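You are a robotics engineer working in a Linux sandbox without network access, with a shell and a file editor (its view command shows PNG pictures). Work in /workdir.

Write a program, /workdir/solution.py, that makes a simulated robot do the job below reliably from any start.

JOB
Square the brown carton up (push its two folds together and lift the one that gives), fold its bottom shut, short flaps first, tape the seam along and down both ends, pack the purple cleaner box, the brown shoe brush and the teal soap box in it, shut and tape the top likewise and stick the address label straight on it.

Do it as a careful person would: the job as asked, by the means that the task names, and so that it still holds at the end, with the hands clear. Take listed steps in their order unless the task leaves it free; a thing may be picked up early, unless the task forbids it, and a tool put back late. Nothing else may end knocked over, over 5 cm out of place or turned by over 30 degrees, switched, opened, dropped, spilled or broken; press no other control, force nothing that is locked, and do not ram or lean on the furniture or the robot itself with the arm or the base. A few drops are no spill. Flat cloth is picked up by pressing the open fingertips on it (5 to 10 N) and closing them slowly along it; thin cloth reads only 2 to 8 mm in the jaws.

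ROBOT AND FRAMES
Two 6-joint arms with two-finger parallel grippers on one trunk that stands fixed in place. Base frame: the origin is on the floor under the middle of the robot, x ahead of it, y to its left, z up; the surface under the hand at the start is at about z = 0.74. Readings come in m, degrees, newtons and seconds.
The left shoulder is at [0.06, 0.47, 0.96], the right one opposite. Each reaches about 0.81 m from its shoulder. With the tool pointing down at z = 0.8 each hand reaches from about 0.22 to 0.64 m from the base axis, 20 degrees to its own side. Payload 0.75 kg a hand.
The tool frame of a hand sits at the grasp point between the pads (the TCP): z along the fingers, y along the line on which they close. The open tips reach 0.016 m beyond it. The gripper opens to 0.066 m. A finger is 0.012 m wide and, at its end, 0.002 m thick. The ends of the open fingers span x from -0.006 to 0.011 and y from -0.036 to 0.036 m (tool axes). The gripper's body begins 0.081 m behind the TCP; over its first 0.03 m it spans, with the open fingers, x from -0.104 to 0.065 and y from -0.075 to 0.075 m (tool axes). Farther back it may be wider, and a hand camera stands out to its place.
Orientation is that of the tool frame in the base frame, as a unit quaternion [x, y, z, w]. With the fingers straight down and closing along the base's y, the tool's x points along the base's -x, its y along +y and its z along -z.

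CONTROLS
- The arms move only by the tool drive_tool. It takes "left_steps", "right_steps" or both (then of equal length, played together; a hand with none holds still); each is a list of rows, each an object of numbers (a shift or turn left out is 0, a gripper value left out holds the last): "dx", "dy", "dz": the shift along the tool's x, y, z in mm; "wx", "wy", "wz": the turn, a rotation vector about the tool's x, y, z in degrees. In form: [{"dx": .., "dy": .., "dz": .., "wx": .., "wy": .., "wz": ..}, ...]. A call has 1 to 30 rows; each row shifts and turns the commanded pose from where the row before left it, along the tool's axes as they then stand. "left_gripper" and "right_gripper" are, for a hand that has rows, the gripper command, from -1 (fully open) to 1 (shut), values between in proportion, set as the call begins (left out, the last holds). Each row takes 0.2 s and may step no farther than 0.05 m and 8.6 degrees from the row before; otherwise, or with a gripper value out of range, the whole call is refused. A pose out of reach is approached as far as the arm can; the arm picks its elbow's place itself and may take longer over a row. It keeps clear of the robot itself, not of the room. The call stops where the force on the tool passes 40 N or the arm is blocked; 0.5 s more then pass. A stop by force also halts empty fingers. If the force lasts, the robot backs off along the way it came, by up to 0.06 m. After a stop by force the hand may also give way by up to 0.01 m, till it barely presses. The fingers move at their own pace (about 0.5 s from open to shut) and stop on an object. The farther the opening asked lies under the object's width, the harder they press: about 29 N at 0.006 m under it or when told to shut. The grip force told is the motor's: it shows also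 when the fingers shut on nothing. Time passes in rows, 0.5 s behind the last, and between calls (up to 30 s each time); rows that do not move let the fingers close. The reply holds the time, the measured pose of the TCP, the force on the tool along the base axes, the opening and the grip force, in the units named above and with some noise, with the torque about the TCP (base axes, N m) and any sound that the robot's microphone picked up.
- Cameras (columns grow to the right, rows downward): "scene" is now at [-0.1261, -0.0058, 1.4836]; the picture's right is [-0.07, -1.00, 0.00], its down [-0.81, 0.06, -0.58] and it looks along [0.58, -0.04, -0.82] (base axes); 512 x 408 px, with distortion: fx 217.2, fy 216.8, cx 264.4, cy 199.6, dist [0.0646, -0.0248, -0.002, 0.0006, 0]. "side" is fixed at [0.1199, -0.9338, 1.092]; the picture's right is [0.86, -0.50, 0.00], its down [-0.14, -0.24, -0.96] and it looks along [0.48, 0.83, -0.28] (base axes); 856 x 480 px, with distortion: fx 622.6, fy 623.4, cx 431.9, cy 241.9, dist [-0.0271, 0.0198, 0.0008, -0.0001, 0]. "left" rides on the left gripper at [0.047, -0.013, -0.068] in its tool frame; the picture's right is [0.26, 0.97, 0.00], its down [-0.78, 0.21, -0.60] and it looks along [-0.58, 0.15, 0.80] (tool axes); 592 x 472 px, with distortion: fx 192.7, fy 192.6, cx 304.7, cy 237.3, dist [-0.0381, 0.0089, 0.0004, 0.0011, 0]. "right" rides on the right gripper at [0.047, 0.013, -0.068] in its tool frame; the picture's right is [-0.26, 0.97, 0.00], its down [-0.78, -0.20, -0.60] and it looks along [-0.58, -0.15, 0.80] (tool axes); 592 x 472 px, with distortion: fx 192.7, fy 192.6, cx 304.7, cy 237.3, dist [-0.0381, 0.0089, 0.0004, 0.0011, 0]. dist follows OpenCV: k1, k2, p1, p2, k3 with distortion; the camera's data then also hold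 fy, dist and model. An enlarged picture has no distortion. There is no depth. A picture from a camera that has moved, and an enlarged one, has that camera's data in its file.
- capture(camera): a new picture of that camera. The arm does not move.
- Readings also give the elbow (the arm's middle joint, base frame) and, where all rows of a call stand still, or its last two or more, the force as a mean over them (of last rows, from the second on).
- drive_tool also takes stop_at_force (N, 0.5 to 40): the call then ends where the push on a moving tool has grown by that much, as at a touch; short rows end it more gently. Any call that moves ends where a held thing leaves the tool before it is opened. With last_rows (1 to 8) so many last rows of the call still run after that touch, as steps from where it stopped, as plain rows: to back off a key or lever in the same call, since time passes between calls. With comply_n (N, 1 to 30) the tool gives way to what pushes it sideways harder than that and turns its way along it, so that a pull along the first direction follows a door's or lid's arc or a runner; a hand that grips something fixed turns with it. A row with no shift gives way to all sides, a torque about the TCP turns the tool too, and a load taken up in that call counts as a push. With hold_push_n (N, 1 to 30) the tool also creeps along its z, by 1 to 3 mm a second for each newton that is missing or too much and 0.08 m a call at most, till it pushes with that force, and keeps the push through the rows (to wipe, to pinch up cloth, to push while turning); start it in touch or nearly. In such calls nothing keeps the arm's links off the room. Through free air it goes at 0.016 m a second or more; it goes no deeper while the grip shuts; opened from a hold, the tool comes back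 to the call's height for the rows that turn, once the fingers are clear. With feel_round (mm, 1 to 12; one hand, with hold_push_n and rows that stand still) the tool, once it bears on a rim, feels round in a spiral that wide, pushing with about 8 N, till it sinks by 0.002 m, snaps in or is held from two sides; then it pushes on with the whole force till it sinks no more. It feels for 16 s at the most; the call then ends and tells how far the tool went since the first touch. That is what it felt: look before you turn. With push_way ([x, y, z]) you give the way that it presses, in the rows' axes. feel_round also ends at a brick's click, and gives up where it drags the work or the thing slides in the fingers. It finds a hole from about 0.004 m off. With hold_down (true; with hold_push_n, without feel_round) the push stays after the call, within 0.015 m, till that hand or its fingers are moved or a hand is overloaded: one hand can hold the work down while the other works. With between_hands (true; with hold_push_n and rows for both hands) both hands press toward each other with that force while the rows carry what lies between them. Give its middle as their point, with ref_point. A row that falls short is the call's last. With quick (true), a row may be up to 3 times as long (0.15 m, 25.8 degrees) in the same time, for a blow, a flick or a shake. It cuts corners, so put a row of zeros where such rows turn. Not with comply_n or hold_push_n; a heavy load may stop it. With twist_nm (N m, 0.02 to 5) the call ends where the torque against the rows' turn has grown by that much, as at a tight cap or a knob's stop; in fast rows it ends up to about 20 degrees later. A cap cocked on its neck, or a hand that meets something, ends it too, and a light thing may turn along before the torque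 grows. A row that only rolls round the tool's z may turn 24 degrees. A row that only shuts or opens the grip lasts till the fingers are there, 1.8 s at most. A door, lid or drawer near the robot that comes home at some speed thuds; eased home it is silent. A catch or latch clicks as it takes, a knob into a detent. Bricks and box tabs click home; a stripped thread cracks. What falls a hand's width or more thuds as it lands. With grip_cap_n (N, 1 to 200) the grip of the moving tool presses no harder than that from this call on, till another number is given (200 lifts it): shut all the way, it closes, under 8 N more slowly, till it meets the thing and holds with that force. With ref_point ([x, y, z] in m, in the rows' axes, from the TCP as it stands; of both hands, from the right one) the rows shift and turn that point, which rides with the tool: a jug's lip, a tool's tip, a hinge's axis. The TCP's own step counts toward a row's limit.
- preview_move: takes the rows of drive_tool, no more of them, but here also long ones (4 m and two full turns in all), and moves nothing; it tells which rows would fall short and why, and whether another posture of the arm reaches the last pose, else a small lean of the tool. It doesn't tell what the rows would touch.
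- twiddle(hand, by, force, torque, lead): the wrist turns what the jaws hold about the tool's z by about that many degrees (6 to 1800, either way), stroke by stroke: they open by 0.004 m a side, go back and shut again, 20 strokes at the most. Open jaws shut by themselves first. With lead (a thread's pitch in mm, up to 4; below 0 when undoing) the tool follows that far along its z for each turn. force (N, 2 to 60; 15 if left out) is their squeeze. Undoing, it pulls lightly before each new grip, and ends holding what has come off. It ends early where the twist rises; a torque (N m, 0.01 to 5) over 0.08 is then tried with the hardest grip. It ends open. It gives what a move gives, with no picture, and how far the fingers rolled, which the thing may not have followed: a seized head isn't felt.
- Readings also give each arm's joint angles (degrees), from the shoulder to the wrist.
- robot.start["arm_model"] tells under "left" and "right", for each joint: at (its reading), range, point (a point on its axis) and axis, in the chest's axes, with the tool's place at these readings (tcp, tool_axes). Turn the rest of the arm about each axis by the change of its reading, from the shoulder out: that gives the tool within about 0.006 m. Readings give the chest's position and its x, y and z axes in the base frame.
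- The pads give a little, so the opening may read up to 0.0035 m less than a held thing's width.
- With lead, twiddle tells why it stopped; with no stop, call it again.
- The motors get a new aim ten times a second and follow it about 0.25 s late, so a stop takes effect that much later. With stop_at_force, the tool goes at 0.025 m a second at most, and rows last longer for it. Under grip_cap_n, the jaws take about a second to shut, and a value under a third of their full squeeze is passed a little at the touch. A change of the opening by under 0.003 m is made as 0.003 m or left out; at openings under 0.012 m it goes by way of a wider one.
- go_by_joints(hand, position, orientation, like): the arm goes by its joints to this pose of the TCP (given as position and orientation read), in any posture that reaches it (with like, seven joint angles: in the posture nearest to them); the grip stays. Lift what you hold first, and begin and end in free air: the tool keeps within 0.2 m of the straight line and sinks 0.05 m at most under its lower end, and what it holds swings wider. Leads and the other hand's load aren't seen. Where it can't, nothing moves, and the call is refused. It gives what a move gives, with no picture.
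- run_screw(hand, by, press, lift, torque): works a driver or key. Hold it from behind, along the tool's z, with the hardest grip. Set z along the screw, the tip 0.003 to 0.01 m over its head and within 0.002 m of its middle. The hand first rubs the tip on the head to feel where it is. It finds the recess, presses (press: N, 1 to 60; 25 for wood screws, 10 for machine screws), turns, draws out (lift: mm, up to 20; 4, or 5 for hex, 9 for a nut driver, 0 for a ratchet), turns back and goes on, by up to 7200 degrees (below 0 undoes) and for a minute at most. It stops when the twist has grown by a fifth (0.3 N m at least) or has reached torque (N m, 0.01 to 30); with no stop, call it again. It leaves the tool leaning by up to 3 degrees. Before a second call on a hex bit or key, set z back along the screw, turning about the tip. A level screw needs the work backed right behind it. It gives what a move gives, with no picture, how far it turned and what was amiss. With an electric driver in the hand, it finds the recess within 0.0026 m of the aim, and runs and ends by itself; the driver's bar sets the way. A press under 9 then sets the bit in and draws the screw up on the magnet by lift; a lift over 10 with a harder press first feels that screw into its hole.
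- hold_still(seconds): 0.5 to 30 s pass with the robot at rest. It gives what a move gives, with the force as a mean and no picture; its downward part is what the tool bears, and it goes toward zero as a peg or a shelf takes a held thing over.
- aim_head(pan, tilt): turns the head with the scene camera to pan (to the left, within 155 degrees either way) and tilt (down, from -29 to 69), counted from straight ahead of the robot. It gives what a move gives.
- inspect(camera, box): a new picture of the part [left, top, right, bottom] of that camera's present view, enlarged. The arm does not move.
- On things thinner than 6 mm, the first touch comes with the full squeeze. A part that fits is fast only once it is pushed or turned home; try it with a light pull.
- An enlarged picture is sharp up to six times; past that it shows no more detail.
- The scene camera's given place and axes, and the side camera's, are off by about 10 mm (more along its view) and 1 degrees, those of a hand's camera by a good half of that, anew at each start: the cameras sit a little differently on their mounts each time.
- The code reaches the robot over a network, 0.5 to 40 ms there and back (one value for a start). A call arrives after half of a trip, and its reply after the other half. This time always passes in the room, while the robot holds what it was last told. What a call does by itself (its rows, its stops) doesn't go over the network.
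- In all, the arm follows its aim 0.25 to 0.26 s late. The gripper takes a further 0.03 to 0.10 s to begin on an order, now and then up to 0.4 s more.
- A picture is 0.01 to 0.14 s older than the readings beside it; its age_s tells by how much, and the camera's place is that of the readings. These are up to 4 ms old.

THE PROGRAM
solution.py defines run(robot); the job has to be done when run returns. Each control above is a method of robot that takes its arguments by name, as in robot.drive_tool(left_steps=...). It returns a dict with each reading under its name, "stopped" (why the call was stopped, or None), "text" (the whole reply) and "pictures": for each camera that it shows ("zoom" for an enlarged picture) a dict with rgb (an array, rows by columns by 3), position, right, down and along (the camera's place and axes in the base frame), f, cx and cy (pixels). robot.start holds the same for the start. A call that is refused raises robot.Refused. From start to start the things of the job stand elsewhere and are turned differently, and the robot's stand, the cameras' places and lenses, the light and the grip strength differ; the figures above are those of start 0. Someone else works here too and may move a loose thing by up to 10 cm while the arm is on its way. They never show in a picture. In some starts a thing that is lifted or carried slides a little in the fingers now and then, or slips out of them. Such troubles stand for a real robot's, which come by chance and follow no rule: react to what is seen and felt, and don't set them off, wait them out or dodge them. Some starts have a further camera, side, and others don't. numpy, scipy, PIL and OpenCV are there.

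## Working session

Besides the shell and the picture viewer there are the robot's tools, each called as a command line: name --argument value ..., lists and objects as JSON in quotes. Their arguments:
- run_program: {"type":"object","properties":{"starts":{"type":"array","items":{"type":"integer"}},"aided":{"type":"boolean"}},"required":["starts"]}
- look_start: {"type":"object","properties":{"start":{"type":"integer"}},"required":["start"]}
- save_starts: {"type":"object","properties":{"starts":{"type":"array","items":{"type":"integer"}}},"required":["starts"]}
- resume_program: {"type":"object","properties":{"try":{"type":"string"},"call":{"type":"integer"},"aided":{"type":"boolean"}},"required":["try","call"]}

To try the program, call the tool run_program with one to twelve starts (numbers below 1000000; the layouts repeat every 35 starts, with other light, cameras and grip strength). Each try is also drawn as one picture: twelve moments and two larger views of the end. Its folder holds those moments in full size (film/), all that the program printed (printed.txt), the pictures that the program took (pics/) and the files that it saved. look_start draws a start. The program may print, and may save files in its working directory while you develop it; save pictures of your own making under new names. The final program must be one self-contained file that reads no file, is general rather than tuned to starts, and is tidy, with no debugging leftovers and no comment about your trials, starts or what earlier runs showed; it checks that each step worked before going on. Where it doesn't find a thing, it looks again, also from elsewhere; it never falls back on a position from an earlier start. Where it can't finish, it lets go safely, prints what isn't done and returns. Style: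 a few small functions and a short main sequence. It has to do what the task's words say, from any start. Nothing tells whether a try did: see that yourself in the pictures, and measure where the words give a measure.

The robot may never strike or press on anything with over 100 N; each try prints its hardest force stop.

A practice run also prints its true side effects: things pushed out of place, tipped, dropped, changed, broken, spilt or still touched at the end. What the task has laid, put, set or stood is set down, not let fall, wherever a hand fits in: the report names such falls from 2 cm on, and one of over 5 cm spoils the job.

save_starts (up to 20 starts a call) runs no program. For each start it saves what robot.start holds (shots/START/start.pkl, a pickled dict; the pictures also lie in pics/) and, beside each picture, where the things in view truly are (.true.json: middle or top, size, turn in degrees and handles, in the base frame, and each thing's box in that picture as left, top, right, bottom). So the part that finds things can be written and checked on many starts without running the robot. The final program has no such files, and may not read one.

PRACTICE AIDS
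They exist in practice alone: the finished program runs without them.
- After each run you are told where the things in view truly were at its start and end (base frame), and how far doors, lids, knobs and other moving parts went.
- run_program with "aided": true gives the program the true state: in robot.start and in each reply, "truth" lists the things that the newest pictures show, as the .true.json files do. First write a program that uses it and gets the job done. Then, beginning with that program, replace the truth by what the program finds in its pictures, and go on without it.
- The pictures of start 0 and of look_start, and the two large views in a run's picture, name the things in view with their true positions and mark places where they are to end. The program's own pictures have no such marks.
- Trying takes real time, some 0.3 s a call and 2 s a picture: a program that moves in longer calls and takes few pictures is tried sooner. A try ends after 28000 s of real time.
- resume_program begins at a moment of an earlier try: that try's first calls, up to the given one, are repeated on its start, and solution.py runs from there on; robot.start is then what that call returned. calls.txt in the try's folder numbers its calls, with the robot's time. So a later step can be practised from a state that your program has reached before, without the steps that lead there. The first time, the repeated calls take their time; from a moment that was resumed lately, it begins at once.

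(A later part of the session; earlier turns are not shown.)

run_program --starts '[20,24,6,31,32,33]' --aided true

```text
start 20: the program ran to its end; ended at 268 s after 195 calls; force stops 0; side effects: none; picture: runs/094_start20/film.png
truly, at the start (base frame, m): purple cleaner box middle [0.33, -0.074, 0.761], turned 64.0 degrees; brown carton inside top [0.462, -0.174, 0.818], turned -96.0 degrees; brown shoe brush middle [0.341, 0.095, 0.756], turned -93.0 degrees; teal soap box middle [0.453, 0.012, 0.754], turned 104.0 degrees; address label middle [0.554, 0.046, 0.815], turned -73.0 degrees; brown carton left bottom flap middle [0.426, -0.135, 0.748], turned to 0.0 degrees (shut 90.0, open 0.0); brown carton front bottom flap middle [0.418, -0.169, 0.742], turned to 0.0 degrees (shut 90.0, open 0.0); label feeder middle [0.59, 0.057, 0.777], turned -73.0 degrees; brown carton back bottom flap middle [0.402, -0.318, 0.751], turned to 0.0 degrees (shut 90.0, open 0.0); brown carton left wall middle [0.505, -0.144, 0.748], turned to 2.0 degrees (shut 90.0, open 0.0); brown carton back wall middle [0.485, -0.327, 0.751], turned to 178.0 degrees (shut 90.0, open 0.0); brown carton left top flap middle [0.585, -0.152, 0.748], turned to 0.0 degrees (shut 90.0, open 0.0); brown carton front top flap middle [0.585, -0.188, 0.742], turned to 0.0 degrees (shut 90.0, open 0.0); brown carton back top flap middle [0.568, -0.337, 0.751], turned to 0.0 degrees (shut 90.0, open 0.0); folded teal t-shirt middle [0.428, 0.413, 0.771], turned -89.0 degrees; folded teal t-shirt middle [0.431, 0.417, 0.75], turned -91.0 degrees
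truly, at the end (base frame, m): brown carton middle [0.246, 0.012, 0.861], turned -90.0 degrees; purple cleaner box middle [0.407, 0.593, 0.761], turned -179.0 degrees; brown carton inside top [0.323, 0.013, 0.901], turned -90.0 degrees; brown shoe brush middle [0.465, 0.264, 0.76], turned 0.0 degrees; teal soap box middle [0.562, 0.595, 0.754], turned 91.0 degrees; address label middle [0.554, 0.046, 0.815], turned -73.0 degrees; brown carton right bottom flap middle [0.325, -0.064, 0.899], turned to 96.2 degrees (shut 90.0, open 0.0); brown carton left bottom flap middle [0.321, 0.083, 0.899], turned to 96.3 degrees (shut 90.0, open 0.0); brown carton right wall middle [0.324, -0.102, 0.861], turned to 87.6 degrees (shut 90.0, open 0.0); brown carton left wall middle [0.322, 0.121, 0.861], turned to 87.6 degrees (shut 90.0, open 0.0); brown carton back bottom flap middle [0.401, 0.007, 0.945], turned to -1.5 degrees (shut 90.0, open 0.0); brown carton front bottom flap middle [0.245, 0.012, 0.945], turned to -1.2 degrees (shut 90.0, open 0.0); brown carton back wall middle [0.4, 0.007, 0.861], turned to 92.4 degrees (shut 90.0, open 0.0); brown carton right top flap middle [0.323, -0.102, 0.782], turned to 0.0 degrees (shut 90.0, open 0.0); brown carton left top flap middle [0.322, 0.121, 0.782], turned to -0.0 degrees (shut 90.0, open 0.0); brown carton back top flap middle [0.4, 0.007, 0.778], turned to -0.2 degrees (shut 90.0, open 0.0)
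truly, parts that move: brown carton left bottom flap turns from 90 (shut) to 0 (open) degrees: 0 at the start, -7.1 to 159 on the way, 96.3 at the end; brown carton front bottom flap turns from 90 (shut) to 0 (open) degrees: 0 at the start, -1.2 to 0.1 on the way, -1.2 at the end; brown carton back bottom flap turns from 90 (shut) to 0 (open) degrees: 0 at the start, -1.5 to 0 on the way, -1.5 at the end; brown carton left wall turns from 90 (shut) to 0 (open) degrees: 2 at the start, 2 to 135 on the way, 87.6 at the end; brown carton back wall turns from 90 (shut) to 0 (open) degrees: 178 at the start, 45 to 178 on the way, 92.4 at the end; brown carton left top flap turns from 90 (shut) to 0 (open) degrees: 0 at the start, 0 to 0 on the way, -0 at the end; brown carton front top flap turns from 90 (shut) to 0 (open) degrees: 0 at the start, 0 to 1.3 on the way, 1.3 at the end; brown carton back top flap turns from 90 (shut) to 0 (open) degrees: 0 at the start, -0.2 to 0.8 on the way, -0.2 at the end
park: stopped in row 7 (left hand): the held thing left the tool; the commanded pose is no
park: the shoe brush is not to be seen
park: the shoe brush is not to be seen
mbda box: margin(box) - abs(box.yaw + 20) * 2e-4 - abs(box.y + .05 + .03 * legs) * .02)
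  File "solution.py", line 1074, in <lambda>
    return max(spots, key=lambda box: margin(box) - abs(box.yaw + 20) * 2e-4 - abs(box.y + .05 + .03 * legs) * .02)
                                      ~~~~~~^^^^^
  File "solution.py", line 1066, in margin
    right = [rolling(box, (grip + axes @ ROLLER, axes), *place) for place in ((.126, -.02, -4), (-.14, .02, 68))]
             ~~~~~~~^^^^^^^^^^^^^^^^^^^^^^^^^^^^^^^^^^^^^^^^^^^
TypeError: rolling() missing 2 required positional arguments: 'lean' and 'tilt'

start 24: the program ran to its end; ended at 237 s after 159 calls; force stops 0; side effects: none; picture: runs/094_start24/film.png
truly, at the start (base frame, m): purple cleaner box middle [0.358, 0.135, 0.761], turned -88.0 degrees; brown carton inside top [0.448, -0.095, 0.818], turned -90.0 degrees; brown shoe brush middle [0.417, 0.094, 0.756], turned 91.0 degrees; teal soap box middle [0.495, 0.154, 0.754], turned 94.0 degrees; address label middle [0.586, 0.13, 0.815], turned -90.0 degrees; brown carton front bottom flap middle [0.404, -0.095, 0.742], turned to 0.0 degrees (shut 90.0, open 0.0); brown carton left bottom flap middle [0.408, -0.06, 0.748], turned to 0.0 degrees (shut 90.0, open 0.0); brown carton back bottom flap middle [0.404, -0.245, 0.751], turned to 0.0 degrees (shut 90.0, open 0.0); brown carton left wall middle [0.488, -0.06, 0.748], turned to 2.0 degrees (shut 90.0, open 0.0); brown carton back wall middle [0.488, -0.245, 0.751], turned to 178.0 degrees (shut 90.0, open 0.0); label feeder middle [0.624, 0.13, 0.777], turned -90.0 degrees; brown carton left top flap middle [0.568, -0.06, 0.748], turned to 0.0 degrees (shut 90.0, open 0.0); brown carton front top flap middle [0.572, -0.095, 0.742], turned to 0.0 degrees (shut 90.0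, open 0.0); brown carton back top flap middle [0.572, -0.245, 0.751], turned to 0.0 degrees (shut 90.0, open 0.0); folded teal t-shirt middle [0.478, 0.463, 0.771], turned -89.0 degrees; folded teal t-shirt middle [0.481, 0.467, 0.75], turned -91.0 degrees
truly, at the end (base frame, m): brown carton middle [0.304, 0.007, 0.861], turned -91.0 degrees; purple cleaner box middle [0.398, 0.278, 0.761], turned 179.0 degrees; brown carton inside top [0.38, 0.006, 0.901], turned -91.0 degrees; brown shoe brush middle [0.558, 0.267, 0.756], turned 180.0 degrees; teal soap box middle [0.343, 0.626, 0.754], turned 89.0 degrees; address label middle [0.586, 0.13, 0.815], turned -90.0 degrees; brown carton left bottom flap middle [0.381, 0.079, 0.899], turned to 96.2 degrees (shut 90.0, open 0.0); brown carton right bottom flap middle [0.38, -0.069, 0.899], turned to 96.4 degrees (shut 90.0, open 0.0); brown carton left wall middle [0.382, 0.117, 0.861], turned to 89.4 degrees (shut 90.0, open 0.0); brown carton right wall middle [0.379, -0.107, 0.861], turned to 89.4 degrees (shut 90.0, open 0.0); brown carton back bottom flap middle [0.457, 0.003, 0.945], turned to 0.0 degrees (shut 90.0, open 0.0); brown carton front bottom flap middle [0.304, 0.007, 0.945], turned to 0.1 degrees (shut 90.0, open 0.0); brown carton back wall middle [0.457, 0.003, 0.861], turned to 90.6 degrees (shut 90.0, open 0.0); brown carton left top flap middle [0.382, 0.117, 0.782], turned to -0.0 degrees (shut 90.0, open 0.0); brown carton right top flap middle [0.379, -0.107, 0.782], turned to -0.0 degrees (shut 90.0, open 0.0); brown carton back top flap middle [0.457, 0.003, 0.778], turned to 0.1 degrees (shut 90.0, open 0.0)
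truly, parts that move: brown carton front bottom flap turns from 90 (shut) to 0 (open) degrees: 0 at the start, 0 to 0.1 on the way, 0.1 at the end; brown carton left bottom flap turns from 90 (shut) to 0 (open) degrees: 0 at the start, -7 to 158.8 on the way, 96.2 at the end; brown carton back bottom flap turns from 90 (shut) to 0 (open) degrees: 0 at the start, 0 to 0 on the way, 0 at the end; brown carton left wall turns from 90 (shut) to 0 (open) degrees: 2 at the start, 2 to 135 on the way, 89.4 at the end; brown carton back wall turns from 90 (shut) to 0 (open) degrees: 178 at the start, 45 to 178 on the way, 90.6 at the end; brown carton left top flap turns from 90 (shut) to 0 (open) degrees: 0 at the start, 0 to 0 on the way, -0 at the end; brown carton front top flap turns from 90 (shut) to 0 (open) degrees: 0 at the start, 0 to 1.6 on the way, 1.6 at the end; brown carton back top flap turns from 90 (shut) to 0 (open) degrees: 0 at the start, 0 to 0.6 on the way, 0.1 at the end
stand_up: a pose is out of reach
mbda box: margin(box) - abs(box.yaw + 20) * 2e-4 - abs(box.y + .05 + .03 * legs) * .02)
  File "solution.py", line 1074, in <lambda>
    return max(spots, key=lambda box: margin(box) - abs(box.yaw + 20) * 2e-4 - abs(box.y + .05 + .03 * legs) * .02)
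                                      ~~~~~~^^^^^
  File "solution.py", line 1066, in margin
    right = [rolling(box, (grip + axes @ ROLLER, axes), *place) for place in ((.126, -.02, -4), (-.14, .02, 68))]
             ~~~~~~~^^^^^^^^^^^^^^^^^^^^^^^^^^^^^^^^^^^^^^^^^^^
TypeError: rolling() missing 2 required positional arguments: 'lean' and 'tilt'

start 6: the program ran to its end; ended at 235 s after 157 calls; force stops 0; side effects: none; picture: runs/094_start6/film.png
truly, at the start (base frame, m): brown carton middle [0.504, -0.121, 0.742], turned -90.0 degrees; purple cleaner box middle [0.422, 0.077, 0.761], turned 90.0 degrees; brown carton inside top [0.464, -0.121, 0.818], turned -90.0 degrees; brown shoe brush middle [0.489, 0.113, 0.756], turned -91.0 degrees; teal soap box middle [0.555, 0.101, 0.754], turned -94.0 degrees; address label middle [0.619, 0.082, 0.815], turned -90.0 degrees; brown carton back bottom flap middle [0.419, -0.271, 0.751], turned to 0.0 degrees (shut 90.0, open 0.0); brown carton front bottom flap middle [0.42, -0.121, 0.742], turned to 0.0 degrees (shut 90.0, open 0.0); brown carton left bottom flap middle [0.424, -0.086, 0.748], turned to 0.0 degrees (shut 90.0, open 0.0); brown carton right bottom flap middle [0.423, -0.306, 0.744], turned to -0.0 degrees (shut 90.0, open 0.0); brown carton back wall middle [0.503, -0.271, 0.751], turned to 178.0 degrees (shut 90.0, open 0.0); brown carton left wall middle [0.504, -0.086, 0.748], turned to 2.0 degrees (shut 90.0, open 0.0); brown carton right wall middle [0.503, -0.306, 0.744], turned to 2.0 degrees (shut 90.0, open 0.0); brown carton back top flap middle [0.587, -0.272, 0.751], turned to 0.0 degrees (shut 90.0, open 0.0); brown carton front top flap middle [0.588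, -0.122, 0.742], turned to 0.0 degrees (shut 90.0, open 0.0); brown carton left top flap middle [0.584, -0.087, 0.748], turned to 0.0 degrees (shut 90.0, open 0.0)
truly, at the end (base frame, m): brown carton middle [0.349, 0.005, 0.861], turned -92.0 degrees; purple cleaner box middle [0.387, 0.591, 0.761], turned 91.0 degrees; brown carton inside top [0.426, 0.003, 0.901], turned -92.0 degrees; brown shoe brush middle [0.429, 0.26, 0.756], turned -179.0 degrees; teal soap box middle [0.485, 0.602, 0.754], turned -91.0 degrees; address label middle [0.619, 0.082, 0.815], turned -90.0 degrees; brown carton right bottom flap middle [0.425, -0.072, 0.899], turned to 96.2 degrees (shut 90.0, open 0.0); brown carton left bottom flap middle [0.428, 0.076, 0.899], turned to 96.3 degrees (shut 90.0, open 0.0); brown carton right wall middle [0.423, -0.11, 0.861], turned to 89.1 degrees (shut 90.0, open 0.0); brown carton back bottom flap middle [0.503, -0.002, 0.945], turned to -0.0 degrees (shut 90.0, open 0.0); brown carton left wall middle [0.429, 0.113, 0.861], turned to 89.1 degrees (shut 90.0, open 0.0); brown carton front bottom flap middle [0.35, 0.005, 0.945], turned to 0.2 degrees (shut 90.0, open 0.0); brown carton back wall middle [0.503, -0.002, 0.861], turned to 90.9 degrees (shut 90.0, open 0.0); brown carton right top flap middle [0.423, -0.11, 0.782], turned to -0.0 degrees (shut 90.0, open 0.0); brown carton left top flap middle [0.429, 0.113, 0.782], turned to -0.0 degrees (shut 90.0, open 0.0); brown carton back top flap middle [0.503, -0.002, 0.778], turned to -0.7 degrees (shut 90.0, open 0.0)
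truly, parts that move: brown carton back bottom flap turns from 90 (shut) to 0 (open) degrees: 0 at the start, 0 to 0 on the way, -0 at the end; brown carton front bottom flap turns from 90 (shut) to 0 (open) degrees: 0 at the start, 0 to 0.2 on the way, 0.2 at the end; brown carton left bottom flap turns from 90 (shut) to 0 (open) degrees: 0 at the start, -7 to 159 on the way, 96.3 at the end; brown carton right bottom flap turns from 90 (shut) to 0 (open) degrees: -0 at the start, -8.7 to 158.8 on the way, 96.2 at the end; brown carton back wall turns from 90 (shut) to 0 (open) degrees: 178 at the start, 45 to 178 on the way, 90.9 at the end; brown carton left wall turns from 90 (shut) to 0 (open) degrees: 2 at the start, 2 to 135 on the way, 89.1 at the end; brown carton right wall turns from 90 (shut) to 0 (open) degrees: 2 at the start, 2 to 135 on the way, 89.1 at the end; brown carton back top flap turns from 90 (shut) to 0 (open) degrees: 0 at the start, -0.7 to 0.1 on the way, -0.7 at the end
stand_up: a pose is out of reach
mbda box: margin(box) - abs(box.yaw + 20) * 2e-4 - abs(box.y + .05 + .03 * legs) * .02)
  File "solution.py", line 1074, in <lambda>
    return max(spots, key=lambda box: margin(box) - abs(box.yaw + 20) * 2e-4 - abs(box.y + .05 + .03 * legs) * .02)
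                                      ~~~~~~^^^^^
  File "solution.py", line 1066, in margin
    right = [rolling(box, (grip + axes @ ROLLER, axes), *place) for place in ((.126, -.02, -4), (-.14, .02, 68))]
             ~~~~~~~^^^^^^^^^^^^^^^^^^^^^^^^^^^^^^^^^^^^^^^^^^^
TypeError: rolling() missing 2 required positional arguments: 'lean' and 'tilt'

start 31: the program ran to its end; ended at 249 s after 175 calls; force stops 0; side effects: none; picture: runs/094_start31/film.png
truly, at the start (base frame, m): brown carton middle [0.493, -0.229, 0.742], turned -102.0 degrees; purple cleaner box middle [0.343, 0.053, 0.761], turned -85.0 degrees; brown carton inside top [0.455, -0.221, 0.818], turned -102.0 degrees; brown shoe brush middle [0.459, 0.078, 0.756], turned 149.0 degrees; teal soap box middle [0.442, -0.045, 0.754], turned -79.0 degrees; address label middle [0.6, 0.039, 0.815], turned -107.0 degrees; brown carton back bottom flap middle [0.38, -0.358, 0.751], turned to 0.0 degrees (shut 90.0, open 0.0); brown carton front bottom flap middle [0.411, -0.212, 0.742], turned to 0.0 degrees (shut 90.0, open 0.0); brown carton left bottom flap middle [0.423, -0.178, 0.748], turned to 0.0 degrees (shut 90.0, open 0.0); brown carton right bottom flap middle [0.376, -0.393, 0.744], turned to -0.0 degrees (shut 90.0, open 0.0); brown carton back wall middle [0.462, -0.376, 0.751], turned to 178.0 degrees (shut 90.0, open 0.0); brown carton left wall middle [0.501, -0.195, 0.748], turned to 2.0 degrees (shut 90.0, open 0.0); folded teal t-shirt middle [0.478, 0.363, 0.771], turned -89.0 degrees; label feeder middle [0.636, 0.028, 0.777], turned -107.0 degrees; folded teal t-shirt middle [0.481, 0.367, 0.75], turned -91.0 degrees; brown carton back top flap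 middle [0.543, -0.394, 0.751], turned to 0.0 degrees (shut 90.0, open 0.0)
truly, at the end (base frame, m): brown carton middle [0.29, -0.006, 0.861], turned -86.0 degrees; purple cleaner box middle [0.416, 0.542, 0.761], turned 0.0 degrees; brown carton inside top [0.367, -0.001, 0.901], turned -86.0 degrees; brown shoe brush middle [0.577, 0.541, 0.756], turned -180.0 degrees; teal soap box middle [0.391, 0.633, 0.754], turned 1.0 degrees; address label middle [0.6, 0.039, 0.815], turned -107.0 degrees; brown carton right bottom flap middle [0.373, -0.076, 0.899], turned to 96.1 degrees (shut 90.0, open 0.0); brown carton left bottom flap middle [0.361, 0.071, 0.899], turned to 96.1 degrees (shut 90.0, open 0.0); brown carton right wall middle [0.375, -0.114, 0.861], turned to 88.8 degrees (shut 90.0, open 0.0); brown carton left wall middle [0.36, 0.109, 0.861], turned to 88.8 degrees (shut 90.0, open 0.0); brown carton back bottom flap middle [0.444, 0.001, 0.945], turned to 0.0 degrees (shut 90.0, open 0.0); brown carton front bottom flap middle [0.29, -0.006, 0.945], turned to 0.1 degrees (shut 90.0, open 0.0); brown carton back wall middle [0.444, 0.001, 0.861], turned to 91.2 degrees (shut 90.0, open 0.0); brown carton right top flap middle [0.375, -0.114, 0.782], turned to -0.0 degrees (shut 90.0, open 0.0); brown carton left top flap middle [0.36, 0.109, 0.782], turned to -0.0 degrees (shut 90.0, open 0.0); brown carton back top flap middle [0.444, 0.002, 0.778], turned to -1.0 degrees (shut 90.0, open 0.0)
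truly, parts that move: brown carton back bottom flap turns from 90 (shut) to 0 (open) degrees: 0 at the start, 0 to 0 on the way, 0 at the end; brown carton front bottom flap turns from 90 (shut) to 0 (open) degrees: 0 at the start, 0 to 0.1 on the way, 0.1 at the end; brown carton left bottom flap turns from 90 (shut) to 0 (open) degrees: 0 at the start, -9.6 to 158.7 on the way, 96.1 at the end; brown carton right bottom flap turns from 90 (shut) to 0 (open) degrees: -0 at the start, -12.2 to 158.6 on the way, 96.1 at the end; brown carton back wall turns from 90 (shut) to 0 (open) degrees: 178 at the start, 45 to 178 on the way, 91.2 at the end; brown carton left wall turns from 90 (shut) to 0 (open) degrees: 2 at the start, 2 to 135 on the way, 88.8 at the end; brown carton back top flap turns from 90 (shut) to 0 (open) degrees: 0 at the start, -1 to 0.2 on the way, -1 at the end; brown carton left top flap turns from 90 (shut) to 0 (open) degrees: 0 at the start, 0 to 0 on the way, -0 at the end
park: stopped in row 7 (left hand): the held thing left the tool; the commanded pose is no
stand_up: a pose is out of reach
mbda box: margin(box) - abs(box.yaw + 20) * 2e-4 - abs(box.y + .05 + .03 * legs) * .02)
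  File "solution.py", line 1074, in <lambda>
    return max(spots, key=lambda box: margin(box) - abs(box.yaw + 20) * 2e-4 - abs(box.y + .05 + .03 * legs) * .02)
                                      ~~~~~~^^^^^
  File "solution.py", line 1066, in margin
    right = [rolling(box, (grip + axes @ ROLLER, axes), *place) for place in ((.126, -.02, -4), (-.14, .02, 68))]
             ~~~~~~~^^^^^^^^^^^^^^^^^^^^^^^^^^^^^^^^^^^^^^^^^^^
TypeError: rolling() missing 2 required positional arguments: 'lean' and 'tilt'

start 32: the program ran to its end; ended at 239 s after 161 calls; force stops 0; side effects: none; picture: runs/094_start32/film.png
truly, at the start (base frame, m): brown carton middle [0.473, -0.228, 0.742], turned -80.0 degrees; purple cleaner box middle [0.36, 0.003, 0.761], turned -83.0 degrees; brown carton inside top [0.434, -0.235, 0.818], turned -80.0 degrees; brown shoe brush middle [0.497, 0.109, 0.756], turned 62.0 degrees; teal soap box middle [0.479, -0.026, 0.754], turned 96.0 degrees; address label middle [0.608, 0.058, 0.815], turned -103.0 degrees; brown carton left bottom flap middle [0.388, -0.207, 0.748], turned to 0.0 degrees (shut 90.0, open 0.0); brown carton front bottom flap middle [0.39, -0.243, 0.742], turned to 0.0 degrees (shut 90.0, open 0.0); brown carton left wall middle [0.467, -0.194, 0.748], turned to 2.0 degrees (shut 90.0, open 0.0); brown carton back bottom flap middle [0.415, -0.39, 0.751], turned to 0.0 degrees (shut 90.0, open 0.0); brown carton back wall middle [0.498, -0.376, 0.751], turned to 178.0 degrees (shut 90.0, open 0.0); brown carton left top flap middle [0.546, -0.18, 0.748], turned to 0.0 degrees (shut 90.0, open 0.0); brown carton right bottom flap middle [0.425, -0.424, 0.744], turned to -0.0 degrees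 (shut 90.0, open 0.0); brown carton front top flap middle [0.555, -0.214, 0.742], turned to 0.0 degrees (shut 90.0, open 0.0); brown carton right wall middle [0.504, -0.411, 0.744], turned to 2.0 degrees (shut 90.0, open 0.0); brown carton back top flap middle [0.581, -0.362, 0.751], turned to 0.0 degrees (shut 90.0, open 0.0)
truly, at the end (base frame, m): brown carton middle [0.299, -0.004, 0.861], turned -89.0 degrees; purple cleaner box middle [0.406, 0.537, 0.761], turned 0.0 degrees; brown carton inside top [0.375, -0.002, 0.901], turned -89.0 degrees; brown shoe brush middle [0.561, 0.547, 0.756], turned -178.0 degrees; teal soap box middle [0.399, 0.627, 0.754], turned 90.0 degrees; address label middle [0.608, 0.058, 0.815], turned -103.0 degrees; brown carton right bottom flap middle [0.378, -0.079, 0.899], turned to 96.3 degrees (shut 90.0, open 0.0); brown carton left bottom flap middle [0.373, 0.069, 0.899], turned to 96.1 degrees (shut 90.0, open 0.0); brown carton right wall middle [0.378, -0.116, 0.861], turned to 88.2 degrees (shut 90.0, open 0.0); brown carton left wall middle [0.373, 0.107, 0.861], turned to 88.2 degrees (shut 90.0, open 0.0); brown carton back bottom flap middle [0.452, -0.005, 0.945], turned to 0.0 degrees (shut 90.0, open 0.0); brown carton front bottom flap middle [0.299, -0.004, 0.945], turned to 0.1 degrees (shut 90.0, open 0.0); brown carton back wall middle [0.452, -0.005, 0.861], turned to 91.8 degrees (shut 90.0, open 0.0); brown carton right top flap middle [0.377, -0.116, 0.782], turned to 0.0 degrees (shut 90.0, open 0.0); brown carton left top flap middle [0.373, 0.107, 0.782], turned to -0.0 degrees (shut 90.0, open 0.0); brown carton back top flap middle [0.453, -0.005, 0.778], turned to -0.6 degrees (shut 90.0, open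 0.0)
truly, parts that move: brown carton left bottom flap turns from 90 (shut) to 0 (open) degrees: 0 at the start, -7.8 to 158.7 on the way, 96.1 at the end; brown carton front bottom flap turns from 90 (shut) to 0 (open) degrees: 0 at the start, 0 to 0.2 on the way, 0.1 at the end; brown carton left wall turns from 90 (shut) to 0 (open) degrees: 2 at the start, 2 to 135 on the way, 88.2 at the end; brown carton back bottom flap turns from 90 (shut) to 0 (open) degrees: 0 at the start, 0 to 0 on the way, 0 at the end; brown carton back wall turns from 90 (shut) to 0 (open) degrees: 178 at the start, 45 to 178 on the way, 91.8 at the end; brown carton left top flap turns from 90 (shut) to 0 (open) degrees: 0 at the start, 0 to 0 on the way, -0 at the end; brown carton right bottom flap turns from 90 (shut) to 0 (open) degrees: -0 at the start, -10 to 158.9 on the way, 96.3 at the end; brown carton front top flap turns from 90 (shut) to 0 (open) degrees: 0 at the start, 0 to 2.1 on the way, 2.1 at the end
park: stopped in row 7 (left hand): the held thing left the tool; the commanded pose is no
mbda box: margin(box) - abs(box.yaw + 20) * 2e-4 - abs(box.y + .05 + .03 * legs) * .02)
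  File "solution.py", line 1074, in <lambda>
    return max(spots, key=lambda box: margin(box) - abs(box.yaw + 20) * 2e-4 - abs(box.y + .05 + .03 * legs) * .02)
                                      ~~~~~~^^^^^
  File "solution.py", line 1066, in margin
    right = [rolling(box, (grip + axes @ ROLLER, axes), *place) for place in ((.126, -.02, -4), (-.14, .02, 68))]
             ~~~~~~~^^^^^^^^^^^^^^^^^^^^^^^^^^^^^^^^^^^^^^^^^^^
TypeError: rolling() missing 2 required positional arguments: 'lean' and 'tilt'

start 33: the program ran to its end; ended at 234 s after 165 calls; force stops 0; side effects: none; picture: runs/094_start33/film.png
truly, at the start (base frame, m): brown carton middle [0.447, -0.13, 0.742], turned -105.0 degrees; purple cleaner box middle [0.278, 0.151, 0.761], turned 89.0 degrees; brown carton inside top [0.409, -0.119, 0.818], turned -105.0 degrees; brown shoe brush middle [0.383, 0.138, 0.756], turned -79.0 degrees; teal soap box middle [0.453, 0.07, 0.754], turned -95.0 degrees; address label middle [0.536, 0.08, 0.815], turned -90.0 degrees; label feeder middle [0.574, 0.08, 0.777], turned -90.0 degrees; folded teal t-shirt middle [0.428, 0.413, 0.771], turned -89.0 degrees; brown carton front bottom flap middle [0.366, -0.108, 0.742], turned to 0.0 degrees (shut 90.0, open 0.0); brown carton left bottom flap middle [0.379, -0.075, 0.748], turned to 0.0 degrees (shut 90.0, open 0.0); brown carton back bottom flap middle [0.328, -0.253, 0.751], turned to 0.0 degrees (shut 90.0, open 0.0); folded teal t-shirt middle [0.431, 0.417, 0.75], turned -91.0 degrees; brown carton left wall middle [0.456, -0.096, 0.748], turned to 2.0 degrees (shut 90.0, open 0.0); brown carton back wall middle [0.409, -0.274, 0.751], turned to 178.0 degrees (shut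 90.0, open 0.0); brown carton right bottom flap middle [0.323, -0.288, 0.744], turned to -0.0 degrees (shut 90.0, open 0.0); brown carton left top flap middle [0.534, -0.116, 0.748], turned to 0.0 degrees (shut 90.0, open 0.0)
truly, at the end (base frame, m): brown carton middle [0.246, 0.005, 0.861], turned -89.0 degrees; purple cleaner box middle [0.404, 0.591, 0.761], turned 180.0 degrees; brown carton inside top [0.323, 0.007, 0.901], turned -89.0 degrees; brown shoe brush middle [0.403, 0.263, 0.756], turned 0.0 degrees; teal soap box middle [0.565, 0.589, 0.754], turned -90.0 degrees; address label middle [0.536, 0.08, 0.815], turned -90.0 degrees; brown carton right bottom flap middle [0.325, -0.069, 0.899], turned to 96.0 degrees (shut 90.0, open 0.0); brown carton left bottom flap middle [0.321, 0.079, 0.899], turned to 96.3 degrees (shut 90.0, open 0.0); brown carton right wall middle [0.325, -0.107, 0.861], turned to 88.3 degrees (shut 90.0, open 0.0); brown carton left wall middle [0.321, 0.117, 0.861], turned to 88.3 degrees (shut 90.0, open 0.0); brown carton back bottom flap middle [0.401, 0.004, 0.945], turned to -1.5 degrees (shut 90.0, open 0.0); brown carton front bottom flap middle [0.245, 0.005, 0.945], turned to -1.5 degrees (shut 90.0, open 0.0); brown carton back wall middle [0.4, 0.004, 0.861], turned to 91.7 degrees (shut 90.0, open 0.0); brown carton right top flap middle [0.325, -0.107, 0.782], turned to -0.0 degrees (shut 90.0, open 0.0); brown carton left top flap middle [0.321, 0.117, 0.782], turned to -0.0 degrees (shut 90.0, open 0.0); brown carton back top flap middle [0.4, 0.004, 0.778], turned to -0.3 degrees (shut 90.0, open 0.0)
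truly, parts that move: brown carton front bottom flap turns from 90 (shut) to 0 (open) degrees: 0 at the start, -1.5 to 0.1 on the way, -1.5 at the end; brown carton left bottom flap turns from 90 (shut) to 0 (open) degrees: 0 at the start, -8.2 to 158.9 on the way, 96.3 at the end; brown carton back bottom flap turns from 90 (shut) to 0 (open) degrees: 0 at the start, -1.5 to 0 on the way, -1.5 at the end; brown carton left wall turns from 90 (shut) to 0 (open) degrees: 2 at the start, 2 to 135 on the way, 88.3 at the end; brown carton back wall turns from 90 (shut) to 0 (open) degrees: 178 at the start, 45 to 178 on the way, 91.7 at the end; brown carton right bottom flap turns from 90 (shut) to 0 (open) degrees: -0 at the start, -9.3 to 158.5 on the way, 96 at the end; brown carton left top flap turns from 90 (shut) to 0 (open) degrees: 0 at the start, 0 to 0 on the way, -0 at the end; brown carton front top flap turns from 90 (shut) to 0 (open) degrees: 0 at the start, 0 to 1.7 on the way, 1.7 at the end
mbda box: margin(box) - abs(box.yaw + 20) * 2e-4 - abs(box.y + .05 + .03 * legs) * .02)
  File "solution.py", line 1074, in <lambda>
    return max(spots, key=lambda box: margin(box) - abs(box.yaw + 20) * 2e-4 - abs(box.y + .05 + .03 * legs) * .02)
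                                      ~~~~~~^^^^^
  File "solution.py", line 1066, in margin
    right = [rolling(box, (grip + axes @ ROLLER, axes), *place) for place in ((.126, -.02, -4), (-.14, .02, 68))]
             ~~~~~~~^^^^^^^^^^^^^^^^^^^^^^^^^^^^^^^^^^^^^^^^^^^
TypeError: rolling() missing 2 required positional arguments: 'lean' and 'tilt'
```

```bash
cd /workdir && sed -n 80,140p src/g_job.py; cat src/i_erect.py; grep -n "out of reach" -B6 -A3 runs/094_start24/log.txt | head -40; which pylint pyflakes mypy
```

```text
    for y in np.arange(-.11, .1, .01):
        spot = Sleeve(job.edge + .105, y, -90)
        hand = at_fold(spot, RIGHT, 35, .28, -.005)
        if spot.flat().distance(gun) > .025 and hand_clearance(hand, OPEN, gun) > .015:
            break
    return spot


def work_spot(job, legs):
    """Where the carton stands on its top flaps or on its bottom: in reach of both hands, clear of the feeder."""
    obstacles = np.vstack([job.obstacles(job.carton), job.gun.points()])
    grip, axes = gun_in_tool(40, 0, 0, 0, .006)

    def margin(box):
        turning = spit(box, box.middle - TABLE, 0, .08) if legs else spit(box, .054, 180, .08)
        left = [turning[LEFT], spit(box, .195, 90, .066)[LEFT], folding(box, 100)[LEFT]]
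        left += [on_long_flaps(box)[LEFT]] if legs else [packing_pose(box, good) for good in (CLEANER, SOAP)]
        right = [rolling(box, (grip + axes @ ROLLER, axes), *place) for place in ((.126, -.02, -4), (-.14, .02, 68))]
        gun_lane = Thing(*box.at(.135)[:2], box.yaw, (.1, .08, 0))
        return min(.025, *(spare_reach(LEFT, pose) for pose in left), *(spare_reach(RIGHT, pose) for pose in right),
                   *(hand_clearance(pose, OPEN, obstacles) for pose in turning.values()), box.distance(obstacles) - .005,
                   legs + min(gun_lane.distance(obstacles), hand_clearance(label_pinch(job.label), .03, box.points())))

    yaws = np.arange(-12, np.interp(job.edge, (.23, .33), (-25, -34)), -4)
    spots = [Box(job.edge + .108, y, yaw, legs=legs) for y in np.arange(-.11, .02, .02) for yaw in yaws]
    return max(spots, key=lambda box: margin(box) - abs(box.yaw + 20) * 2e-4 - abs(box.y + .05 + .03 * legs) * .02)


# ------------------------------------------------------------------ squaring the carton and standing it up

def both(pose_of):
    return {hand: pose_of(hand) for hand in SIDE}


def pressing_flat(sleeve, hands):
    """Fingertips on the flat carton: the right ones on its middle, or those of each hand near a fold."""
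    places = {LEFT: (-.08, 210), RIGHT: (.17, 270)} if LEFT in hands else {RIGHT: (.085, 270)}
    return {hand: leaning(hand, by_tip(sleeve.at(along, 0, TABLE + .013), frame(-UP, heading(sleeve.yaw + roll)[0])))
            for hand, (along, roll) in places.items()}


def slide_flat(job):
    """Slides the flat carton to where both folds are free; it takes both hands to turn it."""
    rig, spot = job.rig, squaring_spot(job)
    for _ in range(5):
        if job.find_carton().is_at(spot, .012, 7):
            return
        upright = all(-pressing_flat(s, SIDE)[LEFT][1][2, 2] > cos(19) for s in (job.carton, spot))
        jaws = {LEFT: 0, RIGHT: OPEN} if upright and abs(job.carton.yaw - spot.yaw) > 5 else {RIGHT: OPEN}
        sleeve = job.approach(job.carton, lambda s: raised(pressing_flat(s, jaws), .1), jaws=jaws)
        clear_of_feeder = replace(sleeve.toward(spot, .3), x=spot.x + (sleeve.x - spot.x) * .3)
        rig.move(raised(pressing_flat(sleeve, jaws), .025))
        lift = rig.touch(pressing_flat(sleeve, jaws))
        rig.move(*(pushing({hand: shifted(pose, UP * lift[hand]) for hand, pose in pressing_flat(s, jaws).items()},
                           -10 * UP) for s in (sleeve, clear_of_feeder, spot)), step=.015)
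        rig.move(raised(pressing_flat(spot, jaws), .14))
        job.carton = spot
    if not job.find_carton().is_at(spot, .025, 10):
        raise Failed("the flat carton does not slide to its place")


def at_fold(sleeve, hand, tilt, along, height):
    """The shut left fingers, or the lower of the open right ones, pointing at a fold of the lying carton."""
    u, v = heading(sleeve.yaw)
    R = frame(tilted(SIDE[hand] * u, tilt), -v)
    return by_tip(sleeve.at(along, 0, TABLE + height) + R[:, 1] * (OPEN / 2 if hand == RIGHT else 0), R)


def shearing(sleeve, shear, lift, slack=0.0):
    """The left hand as a stop at one fold, and the right one on the arc of the fold that gives."""
    tilt, along, height = (np.interp(shear, (18, 40, 60, 90, 100, 108, 124), values) for values in (
        (40, 40, 45, 62, 62, 62, 62), (-.104, -.109, -.114, -.114, -.12, -.17, -.28),
        (.0025, .0025, .004, .03, .03, .07, .14)))
    radius, press = np.interp(shear, (15, 60), (.15, .146)) + slack, np.interp(shear, (15, 40, 70), (.01, .006, .002))
    return {LEFT: at_fold(sleeve, LEFT, tilt, along, height + lift[LEFT]),
            RIGHT: at_fold(sleeve, RIGHT, 35, HALF_LENGTH + radius * cos(shear) - press,
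                           .004 + radius * sin(shear) + lift[RIGHT])}


def beside_folds(sleeve, height):
    return {LEFT: at_fold(sleeve, LEFT, 40, -.128, height), RIGHT: at_fold(sleeve, RIGHT, 35, .278, height)}


def square_up(job):
    """Pushes the folds together, lifts the right one, and bends the carton past square, as it springs back."""
    rig = job.rig
    if job.find_carton(replace(job.carton, shear=job.carton.shear + 1)).shear < 12:
        job.carton = replace(job.carton, shear=2)
        slide_flat(job)
    sleeve = job.approach(job.carton, lambda s: beside_folds(s, .1), jaws={LEFT: 0, RIGHT: OPEN})
    rig.move(beside_folds(sleeve, .025))
    lift, first = rig.touch(beside_folds(sleeve, 0)), min(sleeve.shear, 80)
    rig.move(beside_folds(sleeve, .012 + .15 * sin(first - 2)) | {LEFT: beside_folds(sleeve, .01)[LEFT]}, step=.02)
    sleeve = sleeve.moved(-heading(sleeve.yaw)[0] * .02)        # it is pushed up against the left hand
    rig.move(shearing(sleeve, first, lift, .04), step=.015, settle=True)
    rig.move(*(shearing(sleeve, first + more, lift) for more in (0, 5, 10, 16, 23)), step=.007)
    if rig.lag(LEFT) + rig.lag(RIGHT) > .026:
        raise Failed("the folds do not give")
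    job.carton = replace(sleeve, shear=60)
    rig.move(*(shearing(sleeve, shear, lift) for shear in range(36, 141, 8) if shear > first + 23), step=.018)
    rig.wait(12)
    rig.move(*({RIGHT: shearing(sleeve, shear, lift, slack)[RIGHT]} for shear, slack in (
        (128, .014), (115, .024), (100, .03), (85, .04), (65, .09))), step=.025)
    if not 80 < job.find_carton(replace(sleeve, shear=90)).shear < 104:
        raise Failed("the carton is not square")


def pinching(pivot, yaw, upright, dip, back=0.0):
    """Both hands on the short bottom flaps of the carton, turned up so far about the far edge of its front wall."""
    u, v, up = (rot_z(yaw) @ rot_x(-upright)).T
    middle, way = pivot - v * (HALF_TUBE + .095 + back) + up * (.079 + back), v * cos(dip) - up * sin(dip)
    return both(lambda hand: by_tip(middle - SIDE[hand] * u * .112, frame(way + SIDE[hand] * u * .2, -up)))


def far_edge(sleeve):
    return sleeve.at(HALF_WIDTH * cos(sleeve.shear), HALF_TUBE)


def standing(sleeve, spot, dip, part):
    """The hands part of the way to standing the carton at this spot; it rocks upright from there."""
    pivot = far_edge(sleeve) * (1 - part) + spot.at(0, -.079) * part + UP * .025
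    return pinching(pivot, sleeve.toward(spot, part).yaw, 79 * part, dip)


def best_dip(sleeve, spot):
    """How steeply the hands are to point down: enough to keep off the robot's platform, and within their reach."""
    def margin(dip):
        poses = [*pinching(far_edge(sleeve), sleeve.yaw, 0, dip).items(), *standing(sleeve, spot, dip, 1).items()]
        return min(.012, *(min(off_platform(pose), spare_reach(hand, pose)) for hand, pose in poses))

    return max(range(24, 66, 2), key=margin)


def stand_up(job):
    """Stands the carton on its top flaps."""
    rig, spot = job.rig, Box(job.edge + .105, 0, -90)
    if isinstance(job.carton, Box):
        return

    def before_flaps(sleeve, back):
        return pinching(far_edge(sleeve), sleeve.yaw, 0, best_dip(sleeve, spot), back)

    rig.move(at_least(rig.poses(), 1.0))
    sleeve = job.approach(job.carton, lambda s: raised(before_flaps(s, .035), .12), jaws=dict.fromkeys(SIDE, .04))
    rig.move(before_flaps(sleeve, .035), settle=True)
    rig.move(before_flaps(sleeve, 0), step=.012, settle=True)
    rig.take(SIDE, .001, .014)
    dip = best_dip(sleeve, spot)
    path = [standing(sleeve, spot, dip, part) for part in np.linspace(0, 1, 7)]
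    job.put_back = lambda: rig.move(path[0], raised(path[0], -.02), step=.02)
    rig.move(*path, step=.025, settle=True)
    job.put_back, job.carton = None, spot
    with suppress(Stopped):
        rig.move(raised(path[-1], -.022), step=.005)
    rig.grip(dict.fromkeys(SIDE, .04))
    rig.move(raised(standing(sleeve, spot, min(dip, 36), 1), .045), step=.02)
    job.find_carton()
119- 139  197.7 stand_up:12          d1  L[1 0 0] w40 F12 
120- 140  199.3 stand_up:13          d3  L[ 2  2 -1] w6 F12 R[ 4 -2 -2] w5 F9 
121- 141  202.7 stand_up:17          d14 L[ 4  6 -4] w4 F25 R[ 1 -6 -2] w4 F23 
122- 142  203.4 stand_up:17          d1  L[ 4  6 -2] w5 F26 R[ 2 -3  0] w5 F27 
123- 143  204.1 stand_up:17          d1  L[2 2 2] w7 F28 R[ 2 -2  0] w5 F27 
124- 144  205.9 stand_up:20          d6  L[1 1 3] w7 F11 R[ 3 -1 -2] w6 F10 
125: 145  208.5 stand_up:21          d3  L[5 7 2] w40 F2 R[-2  5 -1] w40 F4 out of reach, approached as far as the arm can: row 1 (row 1: the arm can't take that pose from this posture; short by 0.0 m and 4.0 degrees) 
126:!! stand_up: a pose is out of reach
127- 146  209.8 tried:3              d3  L[0 0 0] w66 F1 R[ 0  0 -1] w66 F4 
128- 147  211.2 tried:3              d4  L[-10 -13 -12] w66 F26 R[  0   2 -11] w66 F26 
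129- 148  212.1 tried:3              d2  L[-10 -16  -8] w66 F5 R[  2   2 -10] w66 F11 which: no pylint in (/usr/local/sbin:/usr/local/bin:/usr/sbin:/usr/bin:/sbin:/bin)
which: no pyflakes in (/usr/local/sbin:/usr/local/bin:/usr/sbin:/usr/bin:/sbin:/bin)
which: no mypy in (/usr/local/sbin:/usr/local/bin:/usr/sbin:/usr/bin:/sbin:/bin)
```

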